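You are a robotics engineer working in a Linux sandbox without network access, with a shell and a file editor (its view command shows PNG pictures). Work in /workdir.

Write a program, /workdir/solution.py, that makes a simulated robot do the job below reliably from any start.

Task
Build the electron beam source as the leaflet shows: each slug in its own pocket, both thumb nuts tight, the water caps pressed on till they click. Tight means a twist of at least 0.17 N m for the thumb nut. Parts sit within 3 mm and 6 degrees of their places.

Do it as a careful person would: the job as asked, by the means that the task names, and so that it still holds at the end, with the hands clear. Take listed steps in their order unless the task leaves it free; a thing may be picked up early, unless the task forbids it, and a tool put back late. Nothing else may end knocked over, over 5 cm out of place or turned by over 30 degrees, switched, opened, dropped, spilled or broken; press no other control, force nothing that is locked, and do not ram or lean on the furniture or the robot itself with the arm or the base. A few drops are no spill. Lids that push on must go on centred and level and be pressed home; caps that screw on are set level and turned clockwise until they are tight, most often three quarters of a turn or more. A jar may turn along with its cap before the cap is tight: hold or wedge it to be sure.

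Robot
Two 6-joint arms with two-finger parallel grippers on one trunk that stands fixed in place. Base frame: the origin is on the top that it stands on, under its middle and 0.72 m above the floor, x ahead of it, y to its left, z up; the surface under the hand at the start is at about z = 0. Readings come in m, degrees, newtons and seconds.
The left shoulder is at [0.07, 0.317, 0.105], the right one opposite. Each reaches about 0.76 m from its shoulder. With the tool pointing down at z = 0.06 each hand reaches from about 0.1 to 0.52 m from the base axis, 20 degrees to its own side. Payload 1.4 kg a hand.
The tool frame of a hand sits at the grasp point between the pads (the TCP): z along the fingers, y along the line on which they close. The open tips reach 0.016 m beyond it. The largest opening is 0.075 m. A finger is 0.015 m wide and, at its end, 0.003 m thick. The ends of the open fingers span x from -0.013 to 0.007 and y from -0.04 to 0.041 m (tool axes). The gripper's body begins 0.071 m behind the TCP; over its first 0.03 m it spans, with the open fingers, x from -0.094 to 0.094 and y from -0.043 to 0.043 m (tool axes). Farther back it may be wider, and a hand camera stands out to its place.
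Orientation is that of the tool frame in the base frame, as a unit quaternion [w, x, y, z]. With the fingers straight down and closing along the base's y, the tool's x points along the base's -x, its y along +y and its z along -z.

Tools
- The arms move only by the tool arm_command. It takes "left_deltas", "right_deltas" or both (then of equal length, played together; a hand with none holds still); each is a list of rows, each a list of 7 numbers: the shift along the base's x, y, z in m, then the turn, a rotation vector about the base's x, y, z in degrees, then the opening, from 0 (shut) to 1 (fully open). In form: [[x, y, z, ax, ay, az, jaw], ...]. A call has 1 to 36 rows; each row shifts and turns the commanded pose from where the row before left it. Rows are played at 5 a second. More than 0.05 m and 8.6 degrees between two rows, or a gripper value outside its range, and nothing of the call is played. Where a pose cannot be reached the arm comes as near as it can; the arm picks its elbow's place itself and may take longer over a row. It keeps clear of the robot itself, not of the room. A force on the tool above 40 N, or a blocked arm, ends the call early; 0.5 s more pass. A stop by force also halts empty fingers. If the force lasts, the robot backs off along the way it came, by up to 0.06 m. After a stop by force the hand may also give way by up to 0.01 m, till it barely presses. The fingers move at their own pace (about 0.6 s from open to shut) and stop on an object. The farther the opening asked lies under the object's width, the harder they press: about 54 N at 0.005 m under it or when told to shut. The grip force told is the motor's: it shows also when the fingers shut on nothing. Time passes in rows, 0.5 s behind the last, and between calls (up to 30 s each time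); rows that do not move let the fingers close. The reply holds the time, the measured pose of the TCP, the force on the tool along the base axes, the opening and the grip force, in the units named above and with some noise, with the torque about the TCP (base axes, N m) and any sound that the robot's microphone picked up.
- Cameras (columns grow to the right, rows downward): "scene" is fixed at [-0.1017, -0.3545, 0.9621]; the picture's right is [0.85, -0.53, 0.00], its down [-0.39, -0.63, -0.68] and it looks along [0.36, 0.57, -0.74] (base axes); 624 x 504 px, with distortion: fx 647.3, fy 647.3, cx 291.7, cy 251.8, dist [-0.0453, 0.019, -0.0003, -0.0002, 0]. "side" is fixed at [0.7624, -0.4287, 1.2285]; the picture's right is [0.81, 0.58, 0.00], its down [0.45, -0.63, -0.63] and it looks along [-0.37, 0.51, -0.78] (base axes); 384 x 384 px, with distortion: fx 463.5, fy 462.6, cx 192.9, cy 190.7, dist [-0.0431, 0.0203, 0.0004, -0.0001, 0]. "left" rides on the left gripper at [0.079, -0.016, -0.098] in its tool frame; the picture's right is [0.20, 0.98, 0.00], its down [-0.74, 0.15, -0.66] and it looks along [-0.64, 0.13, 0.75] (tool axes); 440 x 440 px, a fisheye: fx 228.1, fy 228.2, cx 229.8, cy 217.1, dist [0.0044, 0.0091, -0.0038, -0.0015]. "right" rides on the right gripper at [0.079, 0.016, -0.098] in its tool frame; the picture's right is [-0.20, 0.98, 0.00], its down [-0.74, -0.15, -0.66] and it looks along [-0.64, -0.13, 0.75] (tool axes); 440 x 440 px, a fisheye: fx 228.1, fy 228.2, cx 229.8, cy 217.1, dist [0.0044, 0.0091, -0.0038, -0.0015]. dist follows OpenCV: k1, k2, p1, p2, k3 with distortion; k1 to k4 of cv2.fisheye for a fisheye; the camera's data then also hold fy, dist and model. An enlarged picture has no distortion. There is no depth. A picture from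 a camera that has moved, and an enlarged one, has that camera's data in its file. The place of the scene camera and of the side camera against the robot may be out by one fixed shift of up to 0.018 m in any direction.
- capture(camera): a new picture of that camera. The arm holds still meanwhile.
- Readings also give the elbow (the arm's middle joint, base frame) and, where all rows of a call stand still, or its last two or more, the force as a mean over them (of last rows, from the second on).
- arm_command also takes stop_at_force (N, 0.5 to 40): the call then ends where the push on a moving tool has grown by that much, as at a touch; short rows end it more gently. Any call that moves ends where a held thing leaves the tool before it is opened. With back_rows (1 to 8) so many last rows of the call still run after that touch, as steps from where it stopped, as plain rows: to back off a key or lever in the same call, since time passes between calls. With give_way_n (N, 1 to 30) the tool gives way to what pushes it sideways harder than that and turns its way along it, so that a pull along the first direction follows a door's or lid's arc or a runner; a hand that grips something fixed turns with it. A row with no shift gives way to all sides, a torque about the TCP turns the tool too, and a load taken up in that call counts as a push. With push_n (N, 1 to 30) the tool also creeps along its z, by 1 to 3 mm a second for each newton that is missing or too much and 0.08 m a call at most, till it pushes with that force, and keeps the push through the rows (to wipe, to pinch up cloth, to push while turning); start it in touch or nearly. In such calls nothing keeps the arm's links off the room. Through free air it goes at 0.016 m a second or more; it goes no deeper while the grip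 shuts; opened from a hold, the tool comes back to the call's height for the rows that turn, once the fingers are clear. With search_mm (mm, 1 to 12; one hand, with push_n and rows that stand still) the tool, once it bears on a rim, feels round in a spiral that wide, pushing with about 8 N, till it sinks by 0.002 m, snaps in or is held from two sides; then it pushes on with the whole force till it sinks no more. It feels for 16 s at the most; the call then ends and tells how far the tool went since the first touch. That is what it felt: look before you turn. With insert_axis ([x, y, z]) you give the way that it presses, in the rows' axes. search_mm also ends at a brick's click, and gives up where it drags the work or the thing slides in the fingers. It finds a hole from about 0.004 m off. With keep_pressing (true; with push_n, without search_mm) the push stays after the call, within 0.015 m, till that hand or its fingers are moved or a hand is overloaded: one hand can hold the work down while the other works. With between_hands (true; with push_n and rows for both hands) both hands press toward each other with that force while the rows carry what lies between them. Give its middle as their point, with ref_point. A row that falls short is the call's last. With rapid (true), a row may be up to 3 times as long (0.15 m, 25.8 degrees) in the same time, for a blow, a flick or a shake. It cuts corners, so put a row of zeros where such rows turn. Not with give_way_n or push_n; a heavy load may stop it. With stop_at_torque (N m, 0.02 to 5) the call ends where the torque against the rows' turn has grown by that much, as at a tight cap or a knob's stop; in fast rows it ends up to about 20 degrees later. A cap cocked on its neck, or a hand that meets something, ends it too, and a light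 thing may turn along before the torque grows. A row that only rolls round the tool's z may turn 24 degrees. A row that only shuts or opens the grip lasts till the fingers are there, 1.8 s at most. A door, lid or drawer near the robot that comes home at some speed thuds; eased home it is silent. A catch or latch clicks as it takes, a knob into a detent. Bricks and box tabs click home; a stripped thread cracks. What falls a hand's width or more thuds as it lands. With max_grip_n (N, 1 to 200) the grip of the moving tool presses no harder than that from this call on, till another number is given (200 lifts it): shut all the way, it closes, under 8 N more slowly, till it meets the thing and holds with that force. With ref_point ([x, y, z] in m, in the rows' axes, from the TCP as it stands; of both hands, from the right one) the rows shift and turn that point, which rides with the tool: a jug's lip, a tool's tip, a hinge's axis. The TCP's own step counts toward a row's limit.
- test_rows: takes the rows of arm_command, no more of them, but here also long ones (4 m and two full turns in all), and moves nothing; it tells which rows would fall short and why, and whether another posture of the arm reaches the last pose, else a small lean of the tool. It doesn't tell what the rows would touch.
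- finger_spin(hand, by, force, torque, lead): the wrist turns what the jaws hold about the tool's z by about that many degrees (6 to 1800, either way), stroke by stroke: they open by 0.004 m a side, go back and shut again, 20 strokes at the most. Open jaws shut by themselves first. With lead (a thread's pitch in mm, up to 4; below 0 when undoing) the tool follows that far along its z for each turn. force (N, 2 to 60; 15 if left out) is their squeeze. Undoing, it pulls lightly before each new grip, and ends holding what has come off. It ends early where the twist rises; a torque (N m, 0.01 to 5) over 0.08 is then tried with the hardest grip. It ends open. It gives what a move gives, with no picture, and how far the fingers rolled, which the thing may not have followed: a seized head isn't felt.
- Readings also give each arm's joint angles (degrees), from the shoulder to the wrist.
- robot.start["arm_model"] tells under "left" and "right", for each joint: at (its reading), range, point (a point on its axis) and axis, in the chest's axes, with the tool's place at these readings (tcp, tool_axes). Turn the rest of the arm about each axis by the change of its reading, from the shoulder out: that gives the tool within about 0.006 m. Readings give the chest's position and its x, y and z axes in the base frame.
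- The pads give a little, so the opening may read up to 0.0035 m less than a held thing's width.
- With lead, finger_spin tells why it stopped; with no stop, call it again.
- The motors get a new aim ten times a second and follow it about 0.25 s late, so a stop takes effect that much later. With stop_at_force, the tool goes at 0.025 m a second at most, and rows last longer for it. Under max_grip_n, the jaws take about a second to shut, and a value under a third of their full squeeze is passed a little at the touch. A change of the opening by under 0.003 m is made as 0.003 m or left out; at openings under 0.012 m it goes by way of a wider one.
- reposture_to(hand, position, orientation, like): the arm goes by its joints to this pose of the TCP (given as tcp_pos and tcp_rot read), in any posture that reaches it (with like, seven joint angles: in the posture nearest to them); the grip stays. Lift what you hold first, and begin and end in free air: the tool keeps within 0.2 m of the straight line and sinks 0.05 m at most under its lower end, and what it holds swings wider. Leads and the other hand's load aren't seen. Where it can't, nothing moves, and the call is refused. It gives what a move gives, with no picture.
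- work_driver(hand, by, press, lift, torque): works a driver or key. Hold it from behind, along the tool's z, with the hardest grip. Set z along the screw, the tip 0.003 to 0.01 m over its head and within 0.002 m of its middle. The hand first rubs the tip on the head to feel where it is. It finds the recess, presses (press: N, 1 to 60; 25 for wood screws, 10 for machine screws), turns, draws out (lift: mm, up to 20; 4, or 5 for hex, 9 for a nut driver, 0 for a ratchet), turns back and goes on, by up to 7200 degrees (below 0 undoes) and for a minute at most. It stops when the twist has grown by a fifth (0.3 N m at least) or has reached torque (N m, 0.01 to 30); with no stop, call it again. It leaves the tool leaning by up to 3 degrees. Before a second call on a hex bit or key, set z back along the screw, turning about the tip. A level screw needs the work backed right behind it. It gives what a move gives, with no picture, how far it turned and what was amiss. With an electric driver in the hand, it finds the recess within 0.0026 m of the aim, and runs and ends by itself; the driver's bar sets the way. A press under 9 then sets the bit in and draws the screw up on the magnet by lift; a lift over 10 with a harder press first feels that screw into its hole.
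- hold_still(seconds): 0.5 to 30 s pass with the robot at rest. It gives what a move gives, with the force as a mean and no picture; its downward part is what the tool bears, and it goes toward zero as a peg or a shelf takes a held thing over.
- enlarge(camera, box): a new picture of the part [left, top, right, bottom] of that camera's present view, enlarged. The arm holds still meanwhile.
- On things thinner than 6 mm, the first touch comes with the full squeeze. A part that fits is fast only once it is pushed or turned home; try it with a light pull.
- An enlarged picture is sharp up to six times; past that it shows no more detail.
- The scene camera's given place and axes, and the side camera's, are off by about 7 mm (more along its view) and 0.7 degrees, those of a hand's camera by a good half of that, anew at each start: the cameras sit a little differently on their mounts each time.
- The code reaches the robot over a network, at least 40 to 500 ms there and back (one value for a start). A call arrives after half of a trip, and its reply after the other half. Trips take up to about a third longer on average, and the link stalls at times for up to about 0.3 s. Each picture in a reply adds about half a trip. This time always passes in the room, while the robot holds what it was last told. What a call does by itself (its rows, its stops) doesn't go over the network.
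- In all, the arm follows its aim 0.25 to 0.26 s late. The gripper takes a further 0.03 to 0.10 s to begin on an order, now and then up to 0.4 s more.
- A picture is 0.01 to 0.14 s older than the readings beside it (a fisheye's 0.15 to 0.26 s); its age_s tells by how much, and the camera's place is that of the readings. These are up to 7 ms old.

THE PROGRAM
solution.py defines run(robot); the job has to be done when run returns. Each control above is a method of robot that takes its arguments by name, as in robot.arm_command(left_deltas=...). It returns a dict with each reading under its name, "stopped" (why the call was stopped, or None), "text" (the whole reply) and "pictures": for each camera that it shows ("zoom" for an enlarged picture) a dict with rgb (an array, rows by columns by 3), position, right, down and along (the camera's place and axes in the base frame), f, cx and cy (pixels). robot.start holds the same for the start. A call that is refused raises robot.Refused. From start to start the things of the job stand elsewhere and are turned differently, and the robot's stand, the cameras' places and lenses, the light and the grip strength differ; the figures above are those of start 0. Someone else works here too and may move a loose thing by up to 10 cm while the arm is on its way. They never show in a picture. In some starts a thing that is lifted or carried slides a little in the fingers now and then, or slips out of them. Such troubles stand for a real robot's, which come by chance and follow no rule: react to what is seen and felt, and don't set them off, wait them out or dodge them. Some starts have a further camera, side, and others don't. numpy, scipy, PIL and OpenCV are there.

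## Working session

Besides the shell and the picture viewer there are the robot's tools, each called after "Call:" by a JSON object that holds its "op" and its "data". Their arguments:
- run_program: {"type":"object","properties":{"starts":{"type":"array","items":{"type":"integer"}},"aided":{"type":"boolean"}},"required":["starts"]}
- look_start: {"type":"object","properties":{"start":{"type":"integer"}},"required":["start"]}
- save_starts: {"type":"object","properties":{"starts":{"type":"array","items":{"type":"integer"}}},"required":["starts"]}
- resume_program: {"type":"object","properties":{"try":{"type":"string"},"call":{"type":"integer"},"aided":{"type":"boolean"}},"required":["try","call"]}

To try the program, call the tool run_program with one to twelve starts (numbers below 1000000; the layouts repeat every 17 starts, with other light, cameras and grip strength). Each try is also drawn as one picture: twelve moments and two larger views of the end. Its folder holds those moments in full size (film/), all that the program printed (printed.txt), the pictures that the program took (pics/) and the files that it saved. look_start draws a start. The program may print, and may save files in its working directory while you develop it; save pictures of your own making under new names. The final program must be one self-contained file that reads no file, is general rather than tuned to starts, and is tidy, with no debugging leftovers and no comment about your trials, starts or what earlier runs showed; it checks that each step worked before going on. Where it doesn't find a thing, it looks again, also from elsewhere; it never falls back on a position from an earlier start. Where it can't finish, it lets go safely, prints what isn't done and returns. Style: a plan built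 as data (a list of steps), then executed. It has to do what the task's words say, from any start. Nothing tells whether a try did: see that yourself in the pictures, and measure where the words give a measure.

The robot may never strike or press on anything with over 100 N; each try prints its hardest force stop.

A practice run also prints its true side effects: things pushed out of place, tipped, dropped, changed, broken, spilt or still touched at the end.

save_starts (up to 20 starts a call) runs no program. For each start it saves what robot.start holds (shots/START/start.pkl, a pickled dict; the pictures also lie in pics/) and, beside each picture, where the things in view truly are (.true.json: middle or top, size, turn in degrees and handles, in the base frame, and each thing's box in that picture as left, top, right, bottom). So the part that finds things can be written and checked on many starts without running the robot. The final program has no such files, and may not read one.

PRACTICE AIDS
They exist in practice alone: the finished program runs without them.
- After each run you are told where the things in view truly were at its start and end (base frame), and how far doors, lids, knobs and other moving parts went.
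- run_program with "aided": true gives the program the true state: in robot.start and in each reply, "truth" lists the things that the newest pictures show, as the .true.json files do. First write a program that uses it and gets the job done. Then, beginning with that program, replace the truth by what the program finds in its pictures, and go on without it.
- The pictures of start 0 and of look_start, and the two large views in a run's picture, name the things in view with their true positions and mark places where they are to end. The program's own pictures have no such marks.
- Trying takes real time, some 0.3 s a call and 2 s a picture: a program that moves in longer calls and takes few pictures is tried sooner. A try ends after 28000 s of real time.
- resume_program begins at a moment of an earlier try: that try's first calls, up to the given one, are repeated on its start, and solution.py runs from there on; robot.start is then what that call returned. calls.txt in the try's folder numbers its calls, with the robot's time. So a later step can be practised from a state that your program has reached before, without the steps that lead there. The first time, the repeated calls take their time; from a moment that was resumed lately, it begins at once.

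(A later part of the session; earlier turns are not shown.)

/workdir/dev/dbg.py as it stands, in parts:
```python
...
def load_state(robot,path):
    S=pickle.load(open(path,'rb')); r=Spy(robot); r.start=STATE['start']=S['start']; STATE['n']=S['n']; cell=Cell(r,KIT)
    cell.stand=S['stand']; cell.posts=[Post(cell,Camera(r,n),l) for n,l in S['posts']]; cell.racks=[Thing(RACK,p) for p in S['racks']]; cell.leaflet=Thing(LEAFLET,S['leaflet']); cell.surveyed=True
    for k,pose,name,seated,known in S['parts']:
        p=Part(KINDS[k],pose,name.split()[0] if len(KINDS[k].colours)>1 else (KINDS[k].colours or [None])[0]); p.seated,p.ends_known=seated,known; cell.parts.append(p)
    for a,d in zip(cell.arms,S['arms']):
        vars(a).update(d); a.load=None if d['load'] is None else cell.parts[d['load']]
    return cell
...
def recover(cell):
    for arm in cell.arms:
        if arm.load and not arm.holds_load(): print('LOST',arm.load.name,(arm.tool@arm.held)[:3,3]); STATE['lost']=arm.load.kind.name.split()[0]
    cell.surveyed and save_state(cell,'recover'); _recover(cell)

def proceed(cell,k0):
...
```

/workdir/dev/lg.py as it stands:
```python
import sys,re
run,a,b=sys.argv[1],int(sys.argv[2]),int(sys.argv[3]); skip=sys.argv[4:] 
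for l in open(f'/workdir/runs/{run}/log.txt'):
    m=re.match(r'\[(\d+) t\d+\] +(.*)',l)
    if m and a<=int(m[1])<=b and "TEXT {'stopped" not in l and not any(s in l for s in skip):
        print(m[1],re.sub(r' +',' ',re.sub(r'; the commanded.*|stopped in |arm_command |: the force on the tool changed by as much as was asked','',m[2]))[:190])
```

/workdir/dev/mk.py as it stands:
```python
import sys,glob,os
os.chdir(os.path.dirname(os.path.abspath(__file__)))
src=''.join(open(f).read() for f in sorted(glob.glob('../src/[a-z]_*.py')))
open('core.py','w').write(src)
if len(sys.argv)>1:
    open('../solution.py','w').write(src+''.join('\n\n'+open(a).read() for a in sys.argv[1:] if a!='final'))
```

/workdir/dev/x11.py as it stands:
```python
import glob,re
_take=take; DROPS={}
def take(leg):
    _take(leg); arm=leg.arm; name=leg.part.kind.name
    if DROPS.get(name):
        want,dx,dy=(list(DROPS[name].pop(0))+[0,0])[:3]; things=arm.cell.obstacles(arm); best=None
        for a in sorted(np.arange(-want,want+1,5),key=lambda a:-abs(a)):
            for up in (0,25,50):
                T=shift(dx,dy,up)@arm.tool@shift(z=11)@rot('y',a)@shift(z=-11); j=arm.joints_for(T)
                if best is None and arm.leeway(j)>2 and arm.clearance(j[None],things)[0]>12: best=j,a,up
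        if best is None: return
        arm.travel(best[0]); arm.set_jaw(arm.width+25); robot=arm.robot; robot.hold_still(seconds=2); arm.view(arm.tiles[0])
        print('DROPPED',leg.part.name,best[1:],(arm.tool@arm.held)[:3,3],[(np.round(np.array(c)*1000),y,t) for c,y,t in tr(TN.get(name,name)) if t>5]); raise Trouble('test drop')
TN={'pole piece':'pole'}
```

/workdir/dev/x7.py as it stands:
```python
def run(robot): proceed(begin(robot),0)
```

View /workdir/runs/030_start5/film.png

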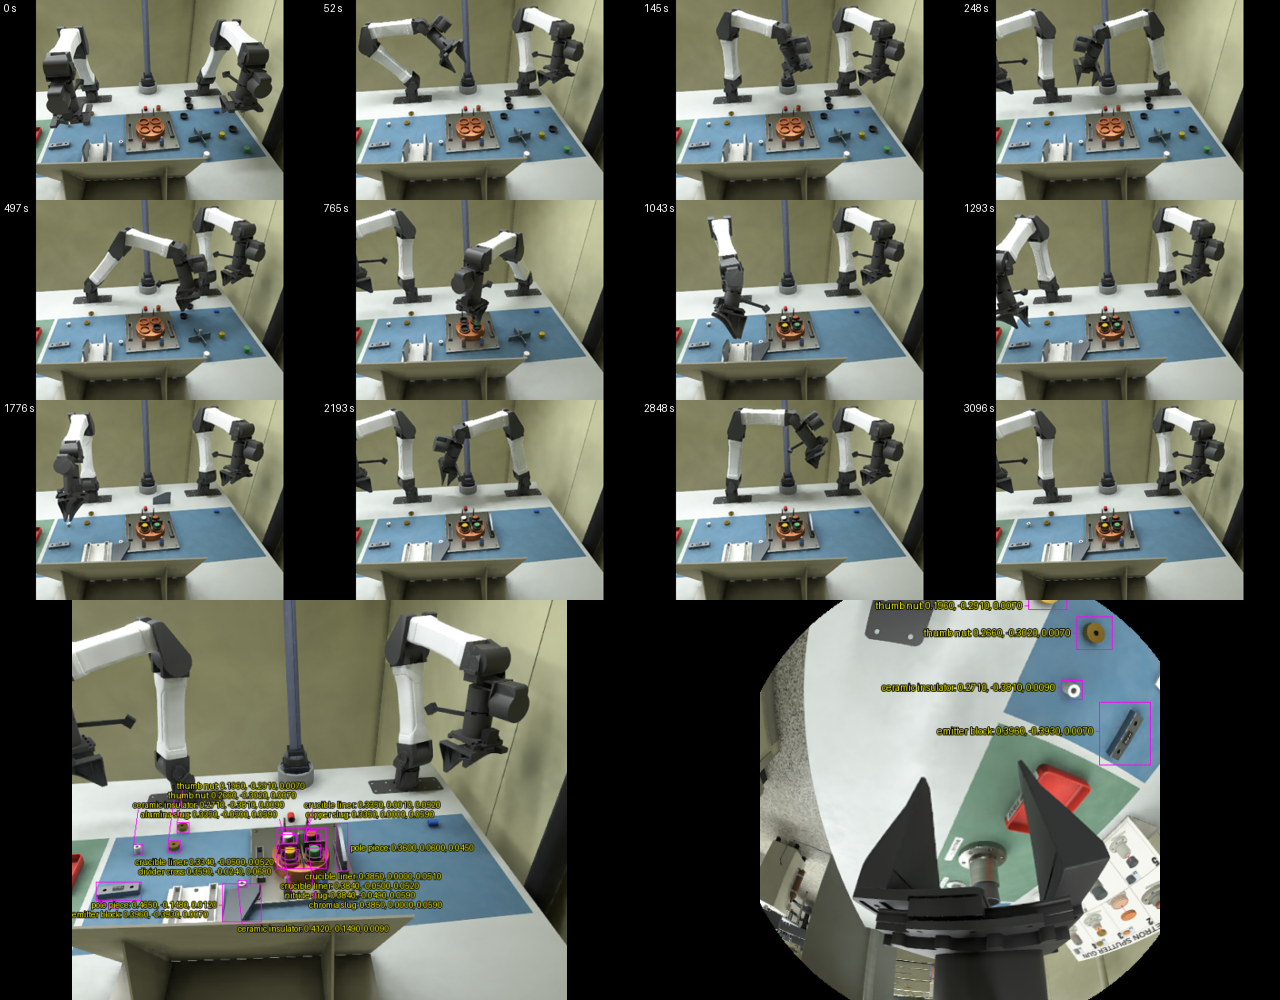

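```bash
cd /workdir/dev; cat > x12.py <<'E'
def run(robot):
    DROPS.update({'insulator':[(60,),(30,)],'nut':[(70,),(0,),(90,)],'cap':[(0,),(30,)],'emitter':[(10,),(40,)]})
    cell=load_state(robot,'/workdir/runs/029_start5/state_595.pkl'); recover(cell); proceed(cell,9)
E
python mk.py dbg.py x11.py x12.py
```

```text
(no output)
```

Call:
{"op": "resume_program", "data": {"try": "029_start5", "call": 595, "aided": true}}

```text
start 5: the program ran to its end; ended at 2377 s after 641 calls; force stops 0; side effects: none; picture: runs/031_start5/film.png
truly, at the start (base frame, m): crucible liner middle [0.195, 0.189, 0.009], turned 102.0 degrees; copper slug middle [0.195, 0.032, 0.012], turned -55.0 degrees; crucible liner middle [0.385, 0.33, 0.009], turned -67.0 degrees; alumina slug middle [0.517, 0.168, 0.012], turned -144.0 degrees; crucible liner middle [0.27, 0.141, 0.009], turned 177.0 degrees; nitride slug middle [0.419, 0.267, 0.012], turned -65.0 degrees; crucible liner middle [0.134, 0.194, 0.009], turned 73.0 degrees; chromia slug middle [0.508, 0.331, 0.012], turned 66.0 degrees; divider cross middle [0.418, 0.172, 0.026], turned -169.0 degrees; pole piece middle [0.455, -0.205, 0.038], turned -90.0 degrees; pole piece middle [0.455, -0.275, 0.038], turned 90.0 degrees; ceramic insulator middle [0.271, -0.381, 0.009], turned -60.0 degrees; ceramic insulator middle [0.412, -0.149, 0.009], turned 12.0 degrees; emitter block middle [0.396, -0.393, 0.007], turned 94.0 degrees; thumb nut middle [0.266, -0.302, 0.007], turned -36.0 degrees; thumb nut middle [0.196, -0.291, 0.007], turned 99.0 degrees
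truly, at the end (base frame, m): crucible liner middle [0.334, -0.05, 0.052], turned -16.0 degrees; copper slug middle [0.335, 0.0, 0.059], turned -167.0 degrees; crucible liner middle [0.385, 0.0, 0.051], turned -111.0 degrees; alumina slug middle [0.335, -0.05, 0.059], turned 170.0 degrees; crucible liner middle [0.384, -0.05, 0.052], turned 155.0 degrees; nitride slug middle [0.384, -0.049, 0.059], turned -108.0 degrees; crucible liner middle [0.335, 0.001, 0.052], turned -51.0 degrees; chromia slug middle [0.385, 0.0, 0.059], turned 39.0 degrees; divider cross middle [0.359, -0.024, 0.068], turned -180.0 degrees; pole piece middle [0.36, 0.06, 0.045], turned -90.0 degrees; pole piece middle [0.36, -0.11, 0.045], turned -90.0 degrees; ceramic insulator middle [0.252, 0.001, 0.021], turned 31.0 degrees; ceramic insulator middle [0.252, -0.051, 0.021], turned 177.0 degrees; emitter block middle [0.431, -0.429, 0.011], turned 98.0 degrees; thumb nut middle [0.266, -0.302, 0.007], turned -36.0 degrees; thumb nut middle [0.196, -0.291, 0.007], turned 99.0 degrees
LOST pole piece [ 109.1 -180.9   58.5]
DROPPED insulator (np.int64(30), 0) [ -80.9 -355.1   54.1] [(array([ 215., -370.,    9.]), -145.0, 180)]
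Trouble: test drop
LOST insulator [ -80.9 -355.1   54.1]
DROPPED insulator (np.int64(-30), 0) [  67.7 -124.9   54.5] [(array([ 215., -370.,    9.]), -145.0, 180), (array([ 499., -113.,    8.]), 45.0, 90)]
Trouble: test drop
LOST insulator [  67.7 -124.9   54.5]
Trouble: the right hand is held up by something
DROPPED emitter (np.int64(-10), 0) [  48.9 -369.7   53.9] []
Trouble: test drop
LOST emitter [  48.9 -369.7   53.9]
DROPPED emitter (np.int64(40), 0) [  46.3 -375.3   54.5] [(array([ 431., -429.,   11.]), 98.0, 90)]
Trouble: test drop
LOST emitter [  46.3 -375.3   54.5]
Trouble: no emitter is found
Trouble: no emitter is found
Trouble: no emitter is found
gave up at 13 place the emitter at x -93, y 0 mm on the plate
cpu 149 calls 1236
```

```bash
cd /workdir/dev; grep -E "STATE" ../runs/031_start5/log.txt | tr '\n' ' '; echo; python lg.py 031_start5 595 900 "fit look_at_plate" "fit line_up" "fit inspect" "fit locate" "fit detect"| cut -c1-150 | grep -B9 -A6 "held up"
```

```text
[595 t0] STATE recover 595 [597 t1008] STATE 9 597 [641 t1065] STATE 10 641 [686 t1139] STATE 11 686 [703 t1166] STATE recover 703 [724 t1198] STATE recover 724 [760 t1250] STATE 12 760 [796 t1319] STATE recover 796 [853 t1422] STATE 13 853 [868 t1449] STATE recover 868 [896 t1491] STATE recover 896 [1006 t1772] STATE recover 1006 [1121 t2068] STATE recover 1121 
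764 fit confirm INSULATOR 0.74 w0.66 sh1.00 e74 [-0.2 0.7 -0.5 0. 0.1 0.1] at [159.7 -92.5 7.5]
771 TAKE insulator 14.8 52.2
780 STOP row 5 (right hand)
781 STOP row 3 (right hand)
781 LOWER insulator 6.9 0.5
785 fit confirm INSULATOR 0.72 w0.66 sh1.00 e69 [-2.2 1.3 1.1 0.2 0.2 2.2] at [-183.2 141.3 9.2]
785 LEG insulator right cost 64 hold 58 from [-183.1 140.7 8.2] to [-190. 140. 1.9] j [ 98. 39. 87. 54. -32. 83.] [ 80. 11. 125. -4. -3. -5.]
787 fit confirm INSULATOR 0.94 w0.93 sh1.00 e98 [ 0.9 1.1 1.6 0.2 -0.7 -0.1] at [-182.1 141.8 9.8]
789 fit confirm INSULATOR 0.91 w0.89 sh1.00 e93 [-0. -0. 1.7 0.2 -0.6 -0.1] at [-182.9 141.2 10. ]
796 PRINT Trouble: the right hand is held up by something
796 STATE recover 796
799 LEG insulator right cost 68 hold 52 from [-183.5 140.7 8.4] to [ -40. -370. 1.9] j [ 90. 34. 86. 54. -39. -88.] [ 5. 25. 114. 61. -31. 47.]
802 fit confirm INSULATOR 0.84 w0.81 sh1.00 e110 [ 4.9 0.1 2.3 0.3 0.4 -0.3] at [-178.5 140.8 10.7]
804 fit confirm INSULATOR 0.86 w0.83 sh1.00 e114 [-0.3 0.6 2. 0.3 0.4 0. ] at [-179.3 140.3 10.6]
810 TAKE insulator 14.6 52.3
818 LOWER insulator -0.6 0.9
```

```bash
cd /workdir/dev; cat > x12.py <<'E'
def run(robot):
    DROPS.update({'nut':[(70,),(0,),(90,)],'cap':[(0,),(30,),(0,)]})
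    cell=load_state(robot,'/workdir/runs/031_start5/state_853.pkl'); proceed(cell,13)
E
python mk.py dbg.py x11.py x12.py
```

```text
(no output)
```

Call:
{"op": "resume_program", "data": {"try": "031_start5", "call": 853, "aided": true}}

```text
start 5: the program ran to its end; ended at 1984 s after 349 calls; force stops 1, the hardest at 51 N; side effects: none; picture: runs/032_start5/film.png
truly, at the start (base frame, m): crucible liner middle [0.195, 0.189, 0.009], turned 102.0 degrees; copper slug middle [0.195, 0.032, 0.012], turned -55.0 degrees; crucible liner middle [0.385, 0.33, 0.009], turned -67.0 degrees; alumina slug middle [0.517, 0.168, 0.012], turned -144.0 degrees; crucible liner middle [0.27, 0.141, 0.009], turned 177.0 degrees; nitride slug middle [0.419, 0.267, 0.012], turned -65.0 degrees; crucible liner middle [0.134, 0.194, 0.009], turned 73.0 degrees; chromia slug middle [0.508, 0.331, 0.012], turned 66.0 degrees; divider cross middle [0.418, 0.172, 0.026], turned -169.0 degrees; pole piece middle [0.455, -0.205, 0.038], turned -90.0 degrees; pole piece middle [0.455, -0.275, 0.038], turned 90.0 degrees; ceramic insulator middle [0.271, -0.381, 0.009], turned -60.0 degrees; ceramic insulator middle [0.412, -0.149, 0.009], turned 12.0 degrees; emitter block middle [0.396, -0.393, 0.007], turned 94.0 degrees; thumb nut middle [0.266, -0.302, 0.007], turned -36.0 degrees; thumb nut middle [0.196, -0.291, 0.007], turned 99.0 degrees
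truly, at the end (base frame, m): crucible liner middle [0.334, -0.05, 0.052], turned -16.0 degrees; copper slug middle [0.335, 0.0, 0.059], turned -167.0 degrees; crucible liner middle [0.385, 0.0, 0.051], turned -111.0 degrees; alumina slug middle [0.335, -0.05, 0.059], turned 170.0 degrees; crucible liner middle [0.384, -0.05, 0.052], turned 155.0 degrees; nitride slug middle [0.384, -0.049, 0.059], turned -108.0 degrees; crucible liner middle [0.335, 0.001, 0.052], turned -51.0 degrees; chromia slug middle [0.385, 0.0, 0.059], turned 39.0 degrees; divider cross middle [0.359, -0.024, 0.068], turned -180.0 degrees; pole piece middle [0.36, 0.06, 0.045], turned -90.0 degrees; pole piece middle [0.36, -0.11, 0.045], turned -90.0 degrees; ceramic insulator middle [0.271, -0.381, 0.009], turned -60.0 degrees; ceramic insulator middle [0.412, -0.149, 0.009], turned 12.0 degrees; emitter block middle [0.124, -0.097, 0.007], turned 91.0 degrees; thumb nut middle [0.266, -0.302, 0.007], turned -36.0 degrees; thumb nut middle [0.196, -0.291, 0.007], turned 99.0 degrees
Trouble: the right arm did not get there: stopped in row 5 (right hand): the held thing left the tool; the commanded pose is now the measured one
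LOST emitter [  51.3 -366.9   45.6]
Trouble: the emitter sits 18 mm and 1 degrees off
Trouble: the emitter stops at -16 mm from its seat
Trouble: the emitter stops at -16 mm from its seat
Trouble: the emitter sits 14 mm and 1 degrees off
Trouble: the emitter sits 14 mm and 2 degrees off
Trouble: the emitter sits 18 mm and 1 degrees off
Trouble: the emitter stops at -16 mm from its seat
Trouble: the emitter stops at -16 mm from its seat
Trouble: the emitter stops at +13 mm from its seat
Trouble: the emitter stops at -17 mm from its seat
Trouble: the emitter stops at -16 mm from its seat
Trouble: the emitter stops at -17 mm from its seat
Trouble: the emitter stops at -17 mm from its seat
gave up at 13 place the emitter at x -93, y 0 mm on the plate
cpu 26 calls 1202
```

```bash
cd /workdir/runs; wc -l 029_start5/calls.txt 031_start5/calls.txt 032_start5/calls.txt; for r in 031_start5 032_start5; do echo $r; sed -n '1,2p;594,598p;686,688p;852,856p' $r/calls.txt | cut -c1-110; done; cd ../dev; python lg.py 032_start5 850 900 "fit look_at_plate" | cut -c1-200 | head -24
```

```text
 1080 029_start5/calls.txt
 1236 031_start5/calls.txt
 1202 032_start5/calls.txt
 3518 total
031_start5
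1 0.1 s enlarge
2 0.9 s enlarge
594 1005.0 s hold_still
595 1005.2 s enlarge
596 1006.5 s arm_command
597 1007.8 s arm_command
598 1011.9 s arm_command
686 1139.6 s enlarge
687 1144.2 s arm_command
688 1144.5 s enlarge
852 1422.1 s enlarge
853 1422.5 s enlarge
854 1430.6 s arm_command
855 1430.8 s enlarge
856 1433.0 s arm_command
032_start5
1 0.1 s enlarge
2 0.9 s enlarge
594 1005.0 s hold_still
595 1005.2 s enlarge
596 1006.5 s arm_command
597 1007.8 s arm_command
598 1011.9 s arm_command
686 1138.6 s enlarge
687 1143.2 s arm_command
688 1143.4 s enlarge
852 1421.7 s enlarge
853 1422.1 s enlarge
854 1430.6 s arm_command
855 1431.8 s arm_command
856 1432.0 s enlarge
853 STATE 13 853
853 LEG emitter right cost 17 hold 0 from [ 50.1 -369. 0. ] to [-93. 0. 30.] j [-23. 21. 103. 52. -0. -64.] [61. 22. 94. 60. -0. 28.]
856 fit confirm EMITTER 0.92 w0.91 sh1.00 e174 [-2.4 0.2 -2.4 0.1 0.4 -0.3] at [ 47.7 -368.8 -2.4]
858 fit confirm EMITTER 0.88 w0.87 sh1.00 e192 [ 0.5 2. -1.1 0.3 0.2 0.1] at [ 49.9 -367.2 -1.5]
865 STOP row 5 (right hand): the held thing left the tool
865 PRINT Trouble: the right arm did not get there: row 5 (right hand): the held thing left the tool
865 PRINT LOST emitter [ 51.3 -366.9 45.6]
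865 STATE recover 865
870 fit detect EMITTER 0.84 w0.83 sh1.00 e172 [-0.3 -0.3 -1.3 -0.4 2.7 0. ] at [ 46. -368.1 -1.3]
870 LEG emitter right cost 17 hold 0 from [ 46. -368.1 0. ] to [-93. 0. 30.] j [ -9. 15. 111. 50. -1. 102.] [61. 23. 94. 60. -0. 28.]
872 fit confirm EMITTER 0.86 w0.83 sh1.00 e179 [ 2. 0.1 -0.9 0.1 -1.7 0. ] at [ 48. -368. -0.9]
874 fit confirm EMITTER 0.83 w0.81 sh1.00 e165 [ 1.2 0.2 -0.8 0.1 -0.7 -0.1] at [ 47.4 -368.1 -1.1]
877 TAKE emitter 21.6 52.1
880 fit inspect_load EMITTER 0.87 w0.86 sh0.76 e142 [ 0.2 -1.2 -0.4 -0.3 2.2 0. ] at [-92.9 -1.5 72.2]
888 fit inspect_load EMITTER 0.89 w0.87 sh0.76 e148 [ 0.1 0.1 -0.1 0.1 -0.1 -0.2] at [-93.9 -1.2 58.9]
891 LOWER emitter -2.2 -1.5
896 fit locate EMITTER 0.90 w0.89 sh0.80 e160 [ 0.3 -0.1 -16.7 -0.4 -1.7 -0.4] at [-92.7 -0.1 13.3]
896 LOCATE emitter True [ -0.1 -0.3 -16.7 -1.7 0.4 -0.4]
899 fit locate EMITTER 0.55 w0.29 sh0.82 e19 [-3.2 1.3 -9.5 1. 4.8 -0.3] at [-96.2 1.3 20.5]
899 fit locate EMITTER 0.92 w0.92 sh0.76 e152 [ -0.5 0.9 -17.8 0.7 -0.4 -0.1] at [-93.5 0.9 12.2]
899 LOCATE emitter True [ 0.9 0.5 -17.8 -0.4 -0.7 -0.1]
899 PRINT Trouble: the emitter sits 18 mm and 1 degrees off
899 STATE recover 899
900 LEG emitter left cost 16 hold 0 from [-93.5 0.9 12.2] to [-93. 0. 30.] j [-63. 34. 81. 64. 1. -24.] [-63. 33. 79. 67. -0. -24.]
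```

```bash
cd /workdir/dev; grep -n -E "STOP" ../runs/032_start5/log.txt | grep -v "changed by as much" | cut -c1-220; python lg.py 032_start5 900 1210 "fit " STATE | grep -B8 -A3 -E "\+13" | cut -c1-160; head -c 600 ../runs/032_start5/printed.txt | head -3; ls ../runs/032_start5 | head -30
```

```text
5:[865 t1444] STOP arm_command stopped in row 5 (right hand): the held thing left the tool; the commanded pose is now the measured one
39:[931 t1555] STOP arm_command stopped in row 5 (left hand): it sank and bears again, or is held from two sides; the commanded pose is now th
53:[951 t1586] STOP arm_command stopped in row 5 (left hand): it sank and bears again, or is held from two sides; the commanded pose is now th
122:[1069 t1752] STOP arm_command stopped in row 5 (right hand): it sank and bears again, or is held from two sides; the commanded pose is now t
136:[1092 t1785] STOP arm_command stopped in row 5 (right hand): it sank and bears again, or is held from two sides; the commanded pose is now t
163:[1132 t1861] STOP arm_command stopped in row 5 (right hand): it sank and bears again, or is held from two sides; the commanded pose is now t
177:[1146 t1893] STOP arm_command stopped in row 5 (right hand): it sank and bears again, or is held from two sides; the commanded pose is now t
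191:[1164 t1922] STOP arm_command stopped in row 5 (right hand): it sank and bears again, or is held from two sides; the commanded pose is now t
205:[1186 t1955] STOP arm_command stopped in row 5 (right hand): it sank and bears again, or is held from two sides; the commanded pose is now t
1092 FEEL_IN emitter -16.2
1092 PRINT Trouble: the emitter stops at -16 mm from its seat
1095 LEG emitter right cost 61 hold 8 from [0. 0. 0.] to [-93. 0. 30.] j [ 0. -214. 185. 206. -0. -1.] [62. 30. 85. 69. -3. 27.]
1111 STOP row 6 (right hand)
1112 STOP row 2 (right hand)
1112 LOWER emitter 12.8 -1.2
1113 TEXT {'the right tool went since the first touch': [-0.0001, -0.0001, 0.0]} the right tool went since the first touch: [-0.0001, -0.0001, 0.0] | stops so f
1113 FEEL_IN emitter 12.6
1113 PRINT Trouble: the emitter stops at +13 mm from its seat
1115 LEG emitter right cost 77 hold 7 from [0. 0. 0.] to [-93. 0. 30.] j [ 0. -214. 185. 206. -0. -1.] [62. 29. 86. 67. -3. 27.]
1130 STOP row 7 (right hand)
1131 STOP row 2 (right hand)
Trouble: the right arm did not get there: stopped in row 5 (right hand): the held thing left the tool; the commanded pose is now the measured one
LOST emitter [  51.3 -366.9   45.6]
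Trouble: the emitter sits 18 mm and 1 degrees off
calls.txt
d.pkl
film
film.png
log.txt
pics
printed.txt
solution.py
state_1007.pkl
state_1039.pkl
state_1069.pkl
state_1092.pkl
state_1113.pkl
state_1132.pkl
state_1146.pkl
state_1164.pkl
state_853.pkl
state_865.pkl
state_899.pkl
state_931.pkl
state_951.pkl
state_971.pkl
```

```bash
cd /workdir/dev; grep -n -E "TEXT" ../runs/032_start5/log.txt | grep -i "stops so" | cut -c1-330 | head -3; grep -c "stops so" ../runs/032_start5/log.txt; grep -i -n -E "force|stop" ../runs/032_start5/calls.txt | head; paste <(sed -n 596,860p ../runs/031_start5/calls.txt) <(sed -n 596,860p ../runs/032_start5/calls.txt) | awk '{d=$2-$6; if (d-p>0.15||p-d>0.15) print; p=d}' | head -20
```

```text
40:[931 t1555] TEXT {'the left tool went since the first touch': [-0.0012, -0.0013, -0.0298]} the left tool went since the first touch: [-0.0012, -0.0013, -0.0298] | stops so far: 1, the hardest at 51 N
54:[951 t1586] TEXT {'the left tool went since the first touch': [0.0002, -0.0003, -0.0292]} the left tool went since the first touch: [0.0002, -0.0003, -0.0292] | stops so far: 1, the hardest at 51 N
123:[1069 t1752] TEXT {'the right tool went since the first touch': [0.0, 0.0004, -0.0294]} the right tool went since the first touch: [0.0, 0.0004, -0.0294] | stops so far: 1, the hardest at 51 N
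9
681 1134.7 s arm_command	681 1133.6 s arm_command
706 1170.3 s arm_command	706 1169.0 s arm_command
754 1243.4 s arm_command	754 1242.0 s arm_command
755 1244.7 s arm_command	755 1243.5 s arm_command
770 1272.9 s arm_command	770 1272.1 s arm_command
780 1290.5 s arm_command	780 1289.9 s arm_command
781 1291.7 s arm_command	781 1291.6 s arm_command
797 1320.3 s arm_command	797 1320.5 s arm_command
798 1321.8 s arm_command	798 1321.8 s arm_command
818 1372.3 s arm_command	818 1372.0 s arm_command
854 1430.6 s arm_command	854 1430.6 s arm_command
855 1430.8 s enlarge	855 1431.8 s arm_command
856 1433.0 s arm_command	856 1432.0 s enlarge
857 1433.2 s enlarge	857 1434.2 s arm_command
858 1434.6 s arm_command	858 1434.4 s enlarge
859 1436.3 s arm_command	859 1435.8 s arm_command
```

```bash
cd /workdir/dev; python mk.py dbg.py x7.py
```

```text
(no output)
```

Call:
{"op": "run_program", "data": {"starts": [31,32,33,37,38,40,45,34]}}

```text
start 31: the program ran to its end; ended at 1927 s after 1053 calls; force stops 0; side effects: none; picture: runs/033_start31/film.png
truly, at the start (base frame, m): crucible liner middle [0.575, 0.561, 0.009], turned 6.0 degrees; copper slug middle [0.331, 0.72, 0.012], turned 158.0 degrees; crucible liner middle [0.399, 0.598, 0.009], turned 153.0 degrees; alumina slug middle [0.562, 0.626, 0.012], turned 161.0 degrees; crucible liner middle [0.203, 0.677, 0.009], turned -175.0 degrees; nitride slug middle [0.276, 0.621, 0.012], turned 151.0 degrees; crucible liner middle [0.196, 0.433, 0.009], turned 126.0 degrees; chromia slug middle [0.377, 0.685, 0.012], turned -46.0 degrees; divider cross middle [0.374, 0.477, 0.026], turned 22.0 degrees; pole piece middle [0.455, 0.145, 0.038], turned -90.0 degrees; pole piece middle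 [0.455, 0.075, 0.038], turned 90.0 degrees; ceramic insulator middle [0.128, 0.182, 0.009], turned 148.0 degrees; ceramic insulator middle [0.582, 0.027, 0.009], turned -163.0 degrees; emitter block middle [0.097, 0.061, 0.007], turned -109.0 degrees; thumb nut middle [0.327, 0.009, 0.007], turned -129.0 degrees; thumb nut middle [0.311, 0.169, 0.007], turned -103.0 degrees
truly, at the end (base frame, m): crucible liner middle [0.335, 0.349, 0.052], turned 36.0 degrees; copper slug middle [0.334, 0.349, 0.059], turned 108.0 degrees; crucible liner middle [0.334, 0.3, 0.052], turned 6.0 degrees; alumina slug middle [0.333, 0.3, 0.059], turned 95.0 degrees; crucible liner middle [0.384, 0.35, 0.052], turned 78.0 degrees; nitride slug middle [0.385, 0.3, 0.059], turned 89.0 degrees; crucible liner middle [0.384, 0.299, 0.052], turned 82.0 degrees; chromia slug middle [0.384, 0.349, 0.059], turned -79.0 degrees; divider cross middle [0.359, 0.324, 0.068], turned 0.0 degrees; pole piece middle [0.36, 0.41, 0.045], turned -90.0 degrees; pole piece middle [0.36, 0.24, 0.045], turned -90.0 degrees; ceramic insulator middle [0.252, 0.351, 0.021], turned -93.0 degrees; ceramic insulator middle [0.252, 0.299, 0.021], turned -106.0 degrees; emitter block middle [0.252, 0.325, 0.037], turned 90.0 degrees; thumb nut middle [0.252, 0.351, 0.051], turned -51.0 degrees; thumb nut middle [0.252, 0.299, 0.051], turned -81.0 degrees
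missing {} leaflet [192.4 -50.8   0.    0.    0.    0.3]
all done
cpu 83 calls 1053

start 32: the program ran to its end; ended at 1850 s after 1093 calls; force stops 0; side effects: none; picture: runs/033_start32/film.png
truly, at the start (base frame, m): crucible liner middle [0.509, 0.411, 0.009], turned 78.0 degrees; copper slug middle [0.058, 0.099, 0.012], turned 33.0 degrees; crucible liner middle [0.176, -0.05, 0.009], turned -87.0 degrees; alumina slug middle [0.381, 0.344, 0.012], turned -77.0 degrees; crucible liner middle [0.277, 0.341, 0.009], turned 109.0 degrees; nitride slug middle [0.133, 0.403, 0.012], turned -151.0 degrees; crucible liner middle [0.487, 0.114, 0.009], turned -107.0 degrees; chromia slug middle [0.439, 0.334, 0.012], turned 110.0 degrees; divider cross middle [0.352, 0.176, 0.026], turned -55.0 degrees; pole piece middle [0.455, -0.155, 0.038], turned -90.0 degrees; pole piece middle [0.455, -0.225, 0.038], turned 90.0 degrees; ceramic insulator middle [0.506, -0.298, 0.009], turned 122.0 degrees; ceramic insulator middle [0.183, -0.225, 0.009], turned -136.0 degrees; emitter block middle [0.372, -0.363, 0.007], turned 177.0 degrees; thumb nut middle [0.349, -0.3, 0.007], turned -64.0 degrees; thumb nut middle [0.142, -0.308, 0.007], turned -13.0 degrees
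truly, at the end (base frame, m): crucible liner middle [0.334, 0.049, 0.052], turned 15.0 degrees; copper slug middle [0.335, 0.05, 0.059], turned -68.0 degrees; crucible liner middle [0.384, -0.001, 0.052], turned -102.0 degrees; alumina slug middle [0.334, 0.001, 0.059], turned -125.0 degrees; crucible liner middle [0.385, 0.05, 0.052], turned 64.0 degrees; nitride slug middle [0.384, 0.0, 0.06], turned -78.0 degrees; crucible liner middle [0.335, 0.0, 0.052], turned -131.0 degrees; chromia slug middle [0.384, 0.05, 0.059], turned 69.0 degrees; divider cross middle [0.359, 0.025, 0.068], turned -90.0 degrees; pole piece middle [0.36, 0.11, 0.045], turned -90.0 degrees; pole piece middle [0.36, -0.06, 0.045], turned -90.0 degrees; ceramic insulator middle [0.253, 0.051, 0.021], turned -178.0 degrees; ceramic insulator middle [0.252, -0.001, 0.021], turned -42.0 degrees; emitter block middle [0.253, 0.025, 0.037], turned -90.0 degrees; thumb nut middle [0.252, 0.051, 0.051], turned -102.0 degrees; thumb nut middle [0.252, -0.001, 0.051], turned 64.0 degrees
missing {} leaflet [196.5 104.2   0.    0.    0.   -3.3]
Trouble: the liner is not where it was
Trouble: the left arm did not get there: stopped in row 6 (left hand): the held thing left the tool; the commanded pose is now the measured one
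LOST cross [  5.4 152.5  52.6]
Trouble: the emitter stops at +13 mm from its seat
Trouble: the emitter stops at +13 mm from its seat
Trouble: the emitter stops at +12 mm from its seat
Trouble: the right arm did not get there: stopped in row 7 (right hand): the arm was blocked (arm near the robot's body); the commanded pose is now the measured one
Trouble: the right arm did not get there: stopped in row 6 (right hand): the held thing left the tool; the commanded pose is now the measured one
LOST nut [-206.6 -332.1   56.5]
Trouble: the right arm did not get there: stopped in row 11 (right hand): the held thing left the tool; the commanded pose is now the measured one
LOST nut [-121.6 -295.5   77.6]
all done
cpu 79 calls 1093

start 33: the program ran to its end; ended at 1356 s after 970 calls; force stops 0; side effects: none; picture: runs/033_start33/film.png
truly, at the start (base frame, m): crucible liner middle [0.202, -0.073, 0.009], turned -67.0 degrees; copper slug middle [0.49, 0.38, 0.012], turned -113.0 degrees; crucible liner middle [0.241, 0.344, 0.009], turned 103.0 degrees; alumina slug middle [0.29, 0.288, 0.012], turned -123.0 degrees; crucible liner middle [0.139, 0.102, 0.009], turned 4.0 degrees; nitride slug middle [0.438, 0.262, 0.012], turned 74.0 degrees; crucible liner middle [0.148, 0.181, 0.009], turned 43.0 degrees; chromia slug middle [0.169, 0.369, 0.012], turned 49.0 degrees; divider cross middle [0.488, 0.156, 0.026], turned 65.0 degrees; pole piece middle [0.455, -0.155, 0.038], turned -90.0 degrees; pole piece middle [0.455, -0.225, 0.038], turned 90.0 degrees; ceramic insulator middle [0.355, -0.187, 0.009], turned 64.0 degrees; ceramic insulator middle [0.581, -0.274, 0.009], turned 72.0 degrees; emitter block middle [0.281, -0.203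, 0.007], turned -132.0 degrees; thumb nut middle [0.479, -0.346, 0.007], turned 17.0 degrees; thumb nut middle [0.207, -0.234, 0.007], turned -118.0 degrees
truly, at the end (base frame, m): crucible liner middle [0.386, 0.0, 0.052], turned -64.0 degrees; copper slug middle [0.333, 0.05, 0.059], turned -163.0 degrees; crucible liner middle [0.336, 0.0, 0.051], turned -45.0 degrees; alumina slug middle [0.335, 0.0, 0.059], turned -63.0 degrees; crucible liner middle [0.386, 0.05, 0.052], turned -49.0 degrees; nitride slug middle [0.386, 0.0, 0.059], turned 41.0 degrees; crucible liner middle [0.334, 0.05, 0.052], turned 47.0 degrees; chromia slug middle [0.385, 0.051, 0.059], turned -169.0 degrees; divider cross middle [0.359, 0.026, 0.068], turned 0.0 degrees; pole piece middle [0.36, 0.11, 0.045], turned -90.0 degrees; pole piece middle [0.36, -0.06, 0.045], turned -91.0 degrees; ceramic insulator middle [0.252, 0.051, 0.021], turned -170.0 degrees; ceramic insulator middle [0.252, -0.001, 0.021], turned 136.0 degrees; emitter block middle [0.252, 0.024, 0.037], turned -90.0 degrees; thumb nut middle [0.252, 0.051, 0.051], turned 91.0 degrees; thumb nut middle [0.252, -0.001, 0.051], turned -49.0 degrees
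missing {} leaflet [223.   -2.9   0.    0.    0.    0.2]
Trouble: the blue cap does not click
all done
cpu 67 calls 970

start 37: the program ran to its end; ended at 1359 s after 950 calls; force stops 0; side effects: none; picture: runs/033_start37/film.png
truly, at the start (base frame, m): crucible liner middle [0.325, 0.111, 0.009], turned -2.0 degrees; copper slug middle [0.332, 0.258, 0.012], turned 68.0 degrees; crucible liner middle [0.169, 0.184, 0.009], turned 61.0 degrees; alumina slug middle [0.546, 0.176, 0.012], turned 9.0 degrees; crucible liner middle [0.154, 0.0, 0.009], turned -148.0 degrees; nitride slug middle [0.618, 0.186, 0.012], turned -17.0 degrees; crucible liner middle [0.437, 0.262, 0.009], turned -120.0 degrees; chromia slug middle [0.249, 0.073, 0.012], turned -127.0 degrees; divider cross middle [0.445, 0.135, 0.026], turned -82.0 degrees; pole piece middle [0.455, -0.255, 0.038], turned -90.0 degrees; pole piece middle [0.455, -0.325, 0.038], turned 90.0 degrees; ceramic insulator middle [0.413, -0.2, 0.009], turned -101.0 degrees; ceramic insulator middle [0.466, 0.045, 0.009], turned -126.0 degrees; emitter block middle [0.241, -0.339, 0.007], turned 116.0 degrees; thumb nut middle [0.267, -0.474, 0.007], turned 168.0 degrees; thumb nut middle [0.338, -0.325, 0.007], turned -40.0 degrees
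truly, at the end (base frame, m): crucible liner middle [0.384, -0.099, 0.051], turned -22.0 degrees; copper slug middle [0.335, -0.049, 0.059], turned 35.0 degrees; crucible liner middle [0.335, -0.05, 0.052], turned -74.0 degrees; alumina slug middle [0.334, -0.1, 0.059], turned -15.0 degrees; crucible liner middle [0.385, -0.05, 0.052], turned 94.0 degrees; nitride slug middle [0.385, -0.101, 0.059], turned -168.0 degrees; crucible liner middle [0.335, -0.099, 0.052], turned -174.0 degrees; chromia slug middle [0.385, -0.051, 0.059], turned -163.0 degrees; divider cross middle [0.36, -0.075, 0.068], turned -90.0 degrees; pole piece middle [0.36, 0.01, 0.045], turned -90.0 degrees; pole piece middle [0.36, -0.16, 0.045], turned -90.0 degrees; ceramic insulator middle [0.252, -0.049, 0.021], turned 33.0 degrees; ceramic insulator middle [0.252, -0.101, 0.021], turned -108.0 degrees; emitter block middle [0.251, -0.076, 0.037], turned -90.0 degrees; thumb nut middle [0.252, -0.049, 0.051], turned -93.0 degrees; thumb nut middle [0.252, -0.101, 0.051], turned 12.0 degrees
missing {} leaflet [191.5   6.9   0.    0.    0.   -2.4]
Trouble: the red cap does not click
all done
cpu 66 calls 950

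start 38: the program ran to its end; ended at 1387 s after 877 calls; force stops 0; side effects: none; picture: runs/033_start38/film.png
truly, at the start (base frame, m): crucible liner middle [0.201, 0.467, 0.009], turned -22.0 degrees; copper slug middle [0.233, 0.528, 0.012], turned -2.0 degrees; crucible liner middle [0.255, 0.395, 0.009], turned 132.0 degrees; alumina slug middle [0.512, 0.626, 0.012], turned -23.0 degrees; crucible liner middle [0.482, 0.245, 0.009], turned -45.0 degrees; nitride slug middle [0.184, 0.257, 0.012], turned 107.0 degrees; crucible liner middle [0.118, 0.539, 0.009], turned 147.0 degrees; chromia slug middle [0.392, 0.633, 0.012], turned -115.0 degrees; divider cross middle [0.378, 0.495, 0.026], turned -120.0 degrees; pole piece middle [0.455, 0.045, 0.038], turned -90.0 degrees; pole piece middle [0.455, -0.025, 0.038], turned 90.0 degrees; ceramic insulator middle [0.172, 0.202, 0.009], turned -177.0 degrees; ceramic insulator middle [0.246, 0.104, 0.009], turned -41.0 degrees; emitter block middle [0.241, -0.051, 0.007], turned 0.0 degrees; thumb nut middle [0.305, -0.122, 0.007], turned 69.0 degrees; thumb nut middle [0.16, 0.098, 0.007], turned -168.0 degrees
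truly, at the end (base frame, m): crucible liner middle [0.385, 0.25, 0.052], turned -81.0 degrees; copper slug middle [0.334, 0.25, 0.059], turned -70.0 degrees; crucible liner middle [0.334, 0.2, 0.052], turned 87.0 degrees; alumina slug middle [0.335, 0.2, 0.059], turned 139.0 degrees; crucible liner middle [0.335, 0.25, 0.051], turned -46.0 degrees; nitride slug middle [0.384, 0.2, 0.06], turned 68.0 degrees; crucible liner middle [0.384, 0.2, 0.052], turned 50.0 degrees; chromia slug middle [0.386, 0.251, 0.059], turned -174.0 degrees; divider cross middle [0.36, 0.225, 0.068], turned -180.0 degrees; pole piece middle [0.36, 0.31, 0.045], turned -90.0 degrees; pole piece middle [0.36, 0.14, 0.045], turned -90.0 degrees; ceramic insulator middle [0.252, 0.199, 0.021], turned 97.0 degrees; ceramic insulator middle [0.252, 0.251, 0.021], turned -69.0 degrees; emitter block middle [0.252, 0.225, 0.037], turned -91.0 degrees; thumb nut middle [0.252, 0.199, 0.051], turned -8.0 degrees; thumb nut middle [0.252, 0.251, 0.051], turned -112.0 degrees
missing {} leaflet [220.4 -27.5   0.    0.    0.   -3.7]
all done
cpu 58 calls 877

start 40: the program ran to its end; ended at 1484 s after 975 calls; force stops 0; side effects: none; picture: runs/033_start40/film.png
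truly, at the start (base frame, m): crucible liner middle [0.064, 0.094, 0.009], turned 28.0 degrees; copper slug middle [0.351, 0.115, 0.012], turned 36.0 degrees; crucible liner middle [0.195, 0.257, 0.009], turned 2.0 degrees; alumina slug middle [0.22, 0.351, 0.012], turned 81.0 degrees; crucible liner middle [0.457, 0.016, 0.009], turned 98.0 degrees; nitride slug middle [0.347, 0.182, 0.012], turned 131.0 degrees; crucible liner middle [0.265, 0.102, 0.009], turned -74.0 degrees; chromia slug middle [0.284, 0.207, 0.012], turned -51.0 degrees; divider cross middle [0.475, 0.275, 0.026], turned 135.0 degrees; pole piece middle [0.405, -0.205, 0.038], turned -90.0 degrees; pole piece middle [0.405, -0.275, 0.038], turned 90.0 degrees; ceramic insulator middle [0.203, 0.126, 0.009], turned 90.0 degrees; ceramic insulator middle [0.502, -0.275, 0.009], turned 133.0 degrees; emitter block middle [0.257, -0.375, 0.007], turned -102.0 degrees; thumb nut middle [0.393, -0.351, 0.007], turned 142.0 degrees; thumb nut middle [0.14, -0.233, 0.007], turned 132.0 degrees
truly, at the end (base frame, m): crucible liner middle [0.335, -0.05, 0.052], turned -70.0 degrees; copper slug middle [0.284, -0.001, 0.059], turned 90.0 degrees; crucible liner middle [0.284, 0.0, 0.052], turned -62.0 degrees; alumina slug middle [0.284, -0.051, 0.059], turned 115.0 degrees; crucible liner middle [0.284, -0.05, 0.052], turned 69.0 degrees; nitride slug middle [0.336, -0.051, 0.059], turned 96.0 degrees; crucible liner middle [0.334, 0.0, 0.052], turned -148.0 degrees; chromia slug middle [0.334, 0.0, 0.059], turned 37.0 degrees; divider cross middle [0.309, -0.024, 0.068], turned 90.0 degrees; pole piece middle [0.31, 0.06, 0.045], turned -90.0 degrees; pole piece middle [0.31, -0.11, 0.045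], turned -90.0 degrees; ceramic insulator middle [0.202, 0.001, 0.021], turned 89.0 degrees; ceramic insulator middle [0.202, -0.051, 0.021], turned -49.0 degrees; emitter block middle [0.202, -0.025, 0.037], turned 89.0 degrees; thumb nut middle [0.202, 0.001, 0.051], turned -144.0 degrees; thumb nut middle [0.202, -0.051, 0.051], turned -85.0 degrees
missing {} leaflet [235.6   0.4   0.    0.    0.   -0.3]
Trouble: the right arm did not get there: row 2 (row 2: the arm would meet the robot's body; short by 0.008 m and 1.0 degrees)
Trouble: the nut is not where it was
Trouble: the blue cap does not click
all done
cpu 66 calls 975

start 45: the program ran to its end; ended at 1495 s after 881 calls; force stops 0; side effects: none; picture: runs/033_start45/film.png
truly, at the start (base frame, m): crucible liner middle [0.284, 0.281, 0.009], turned -154.0 degrees; copper slug middle [0.382, 0.052, 0.012], turned -124.0 degrees; crucible liner middle [0.268, 0.207, 0.009], turned -80.0 degrees; alumina slug middle [0.087, -0.053, 0.012], turned 33.0 degrees; crucible liner middle [0.259, 0.061, 0.009], turned 66.0 degrees; nitride slug middle [-0.025, 0.266, 0.012], turned -168.0 degrees; crucible liner middle [0.105, 0.009, 0.009], turned -178.0 degrees; chromia slug middle [0.389, 0.282, 0.012], turned -170.0 degrees; divider cross middle [0.368, 0.162, 0.026], turned 101.0 degrees; pole piece middle [0.355, -0.255, 0.038], turned -90.0 degrees; pole piece middle [0.355, -0.325, 0.038], turned 90.0 degrees; ceramic insulator middle [0.118, -0.4, 0.009], turned -134.0 degrees; ceramic insulator middle [0.411, -0.097, 0.009], turned 85.0 degrees; emitter block middle [0.053, -0.15, 0.007], turned -104.0 degrees; thumb nut middle [0.312, -0.392, 0.007], turned 47.0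 degrees; thumb nut middle [0.182, -0.192, 0.007], turned -174.0 degrees
truly, at the end (base frame, m): crucible liner middle [0.236, -0.05, 0.051], turned -113.0 degrees; copper slug middle [0.235, -0.051, 0.059], turned -160.0 degrees; crucible liner middle [0.235, -0.1, 0.052], turned -126.0 degrees; alumina slug middle [0.235, -0.099, 0.059], turned 13.0 degrees; crucible liner middle [0.285, -0.05, 0.051], turned 156.0 degrees; nitride slug middle [0.284, -0.1, 0.059], turned -11.0 degrees; crucible liner middle [0.285, -0.1, 0.052], turned 137.0 degrees; chromia slug middle [0.285, -0.051, 0.059], turned 132.0 degrees; divider cross middle [0.26, -0.075, 0.068], turned 90.0 degrees; pole piece middle [0.26, 0.01, 0.045], turned -90.0 degrees; pole piece middle [0.26, -0.16, 0.045], turned -90.0 degrees; ceramic insulator middle [0.152, -0.101, 0.021], turned -59.0 degrees; ceramic insulator middle [0.152, -0.049, 0.021], turned -128.0 degrees; emitter block middle [0.151, -0.075, 0.037], turned -90.0 degrees; thumb nut middle [0.152, -0.049, 0.051], turned 131.0 degrees; thumb nut middle [0.152, -0.101, 0.051], turned 23.0 degrees
missing {} leaflet [216.7  25.4   0.    0.    0.    4. ]
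Trouble: the yellow slug does not show well from over it
all done
cpu 73 calls 881

start 34: the program ran to its end; ended at 1461 s after 906 calls; force stops 0; side effects: none; picture: runs/033_start34/film.png
truly, at the start (base frame, m): crucible liner middle [0.452, 0.61, 0.009], turned -100.0 degrees; copper slug middle [0.315, 0.649, 0.012], turned -141.0 degrees; crucible liner middle [0.199, 0.286, 0.009], turned 119.0 degrees; alumina slug middle [0.203, 0.439, 0.012], turned -143.0 degrees; crucible liner middle [0.066, 0.688, 0.009], turned 26.0 degrees; nitride slug middle [0.385, 0.663, 0.012], turned 68.0 degrees; crucible liner middle [0.318, 0.732, 0.009], turned -101.0 degrees; chromia slug middle [0.343, 0.458, 0.012], turned -47.0 degrees; divider cross middle [0.309, 0.556, 0.026], turned 11.0 degrees; pole piece middle [0.455, 0.145, 0.038], turned -90.0 degrees; pole piece middle [0.455, 0.075, 0.038], turned 90.0 degrees; ceramic insulator middle [0.305, -0.021, 0.009], turned -143.0 degrees; ceramic insulator middle [0.389, -0.108, 0.009], turned 91.0 degrees; emitter block middle [0.485, 0.235, 0.007], turned -86.0 degrees; thumb nut middle [0.507, -0.015, 0.007], turned 11.0 degrees; thumb nut middle [0.317, 0.106, 0.007], turned -125.0 degrees
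truly, at the end (base frame, m): crucible liner middle [0.335, 0.301, 0.052], turned -143.0 degrees; copper slug middle [0.335, 0.349, 0.059], turned -72.0 degrees; crucible liner middle [0.336, 0.35, 0.052], turned 97.0 degrees; alumina slug middle [0.335, 0.3, 0.06], turned 170.0 degrees; crucible liner middle [0.384, 0.35, 0.052], turned -10.0 degrees; nitride slug middle [0.386, 0.301, 0.059], turned 16.0 degrees; crucible liner middle [0.385, 0.3, 0.052], turned -163.0 degrees; chromia slug middle [0.385, 0.349, 0.059], turned -59.0 degrees; divider cross middle [0.36, 0.326, 0.068], turned -90.0 degrees; pole piece middle [0.36, 0.41, 0.045], turned -90.0 degrees; pole piece middle [0.36, 0.24, 0.045], turned -90.0 degrees; ceramic insulator middle [0.252, 0.351, 0.021], turned -46.0 degrees; ceramic insulator middle [0.252, 0.299, 0.021], turned -71.0 degrees; emitter block middle [0.252, 0.324, 0.037], turned 90.0 degrees; thumb nut middle [0.252, 0.299, 0.051], turned 7.0 degrees; thumb nut middle [0.252, 0.351, 0.051], turned -73.0 degrees
missing {} leaflet [207.7  90.7   0.    0.    0.    3. ]
Trouble: the pole piece sits 1 mm and 5 degrees off
Trouble: the pole piece does not show well from over it
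all done
cpu 66 calls 906
```

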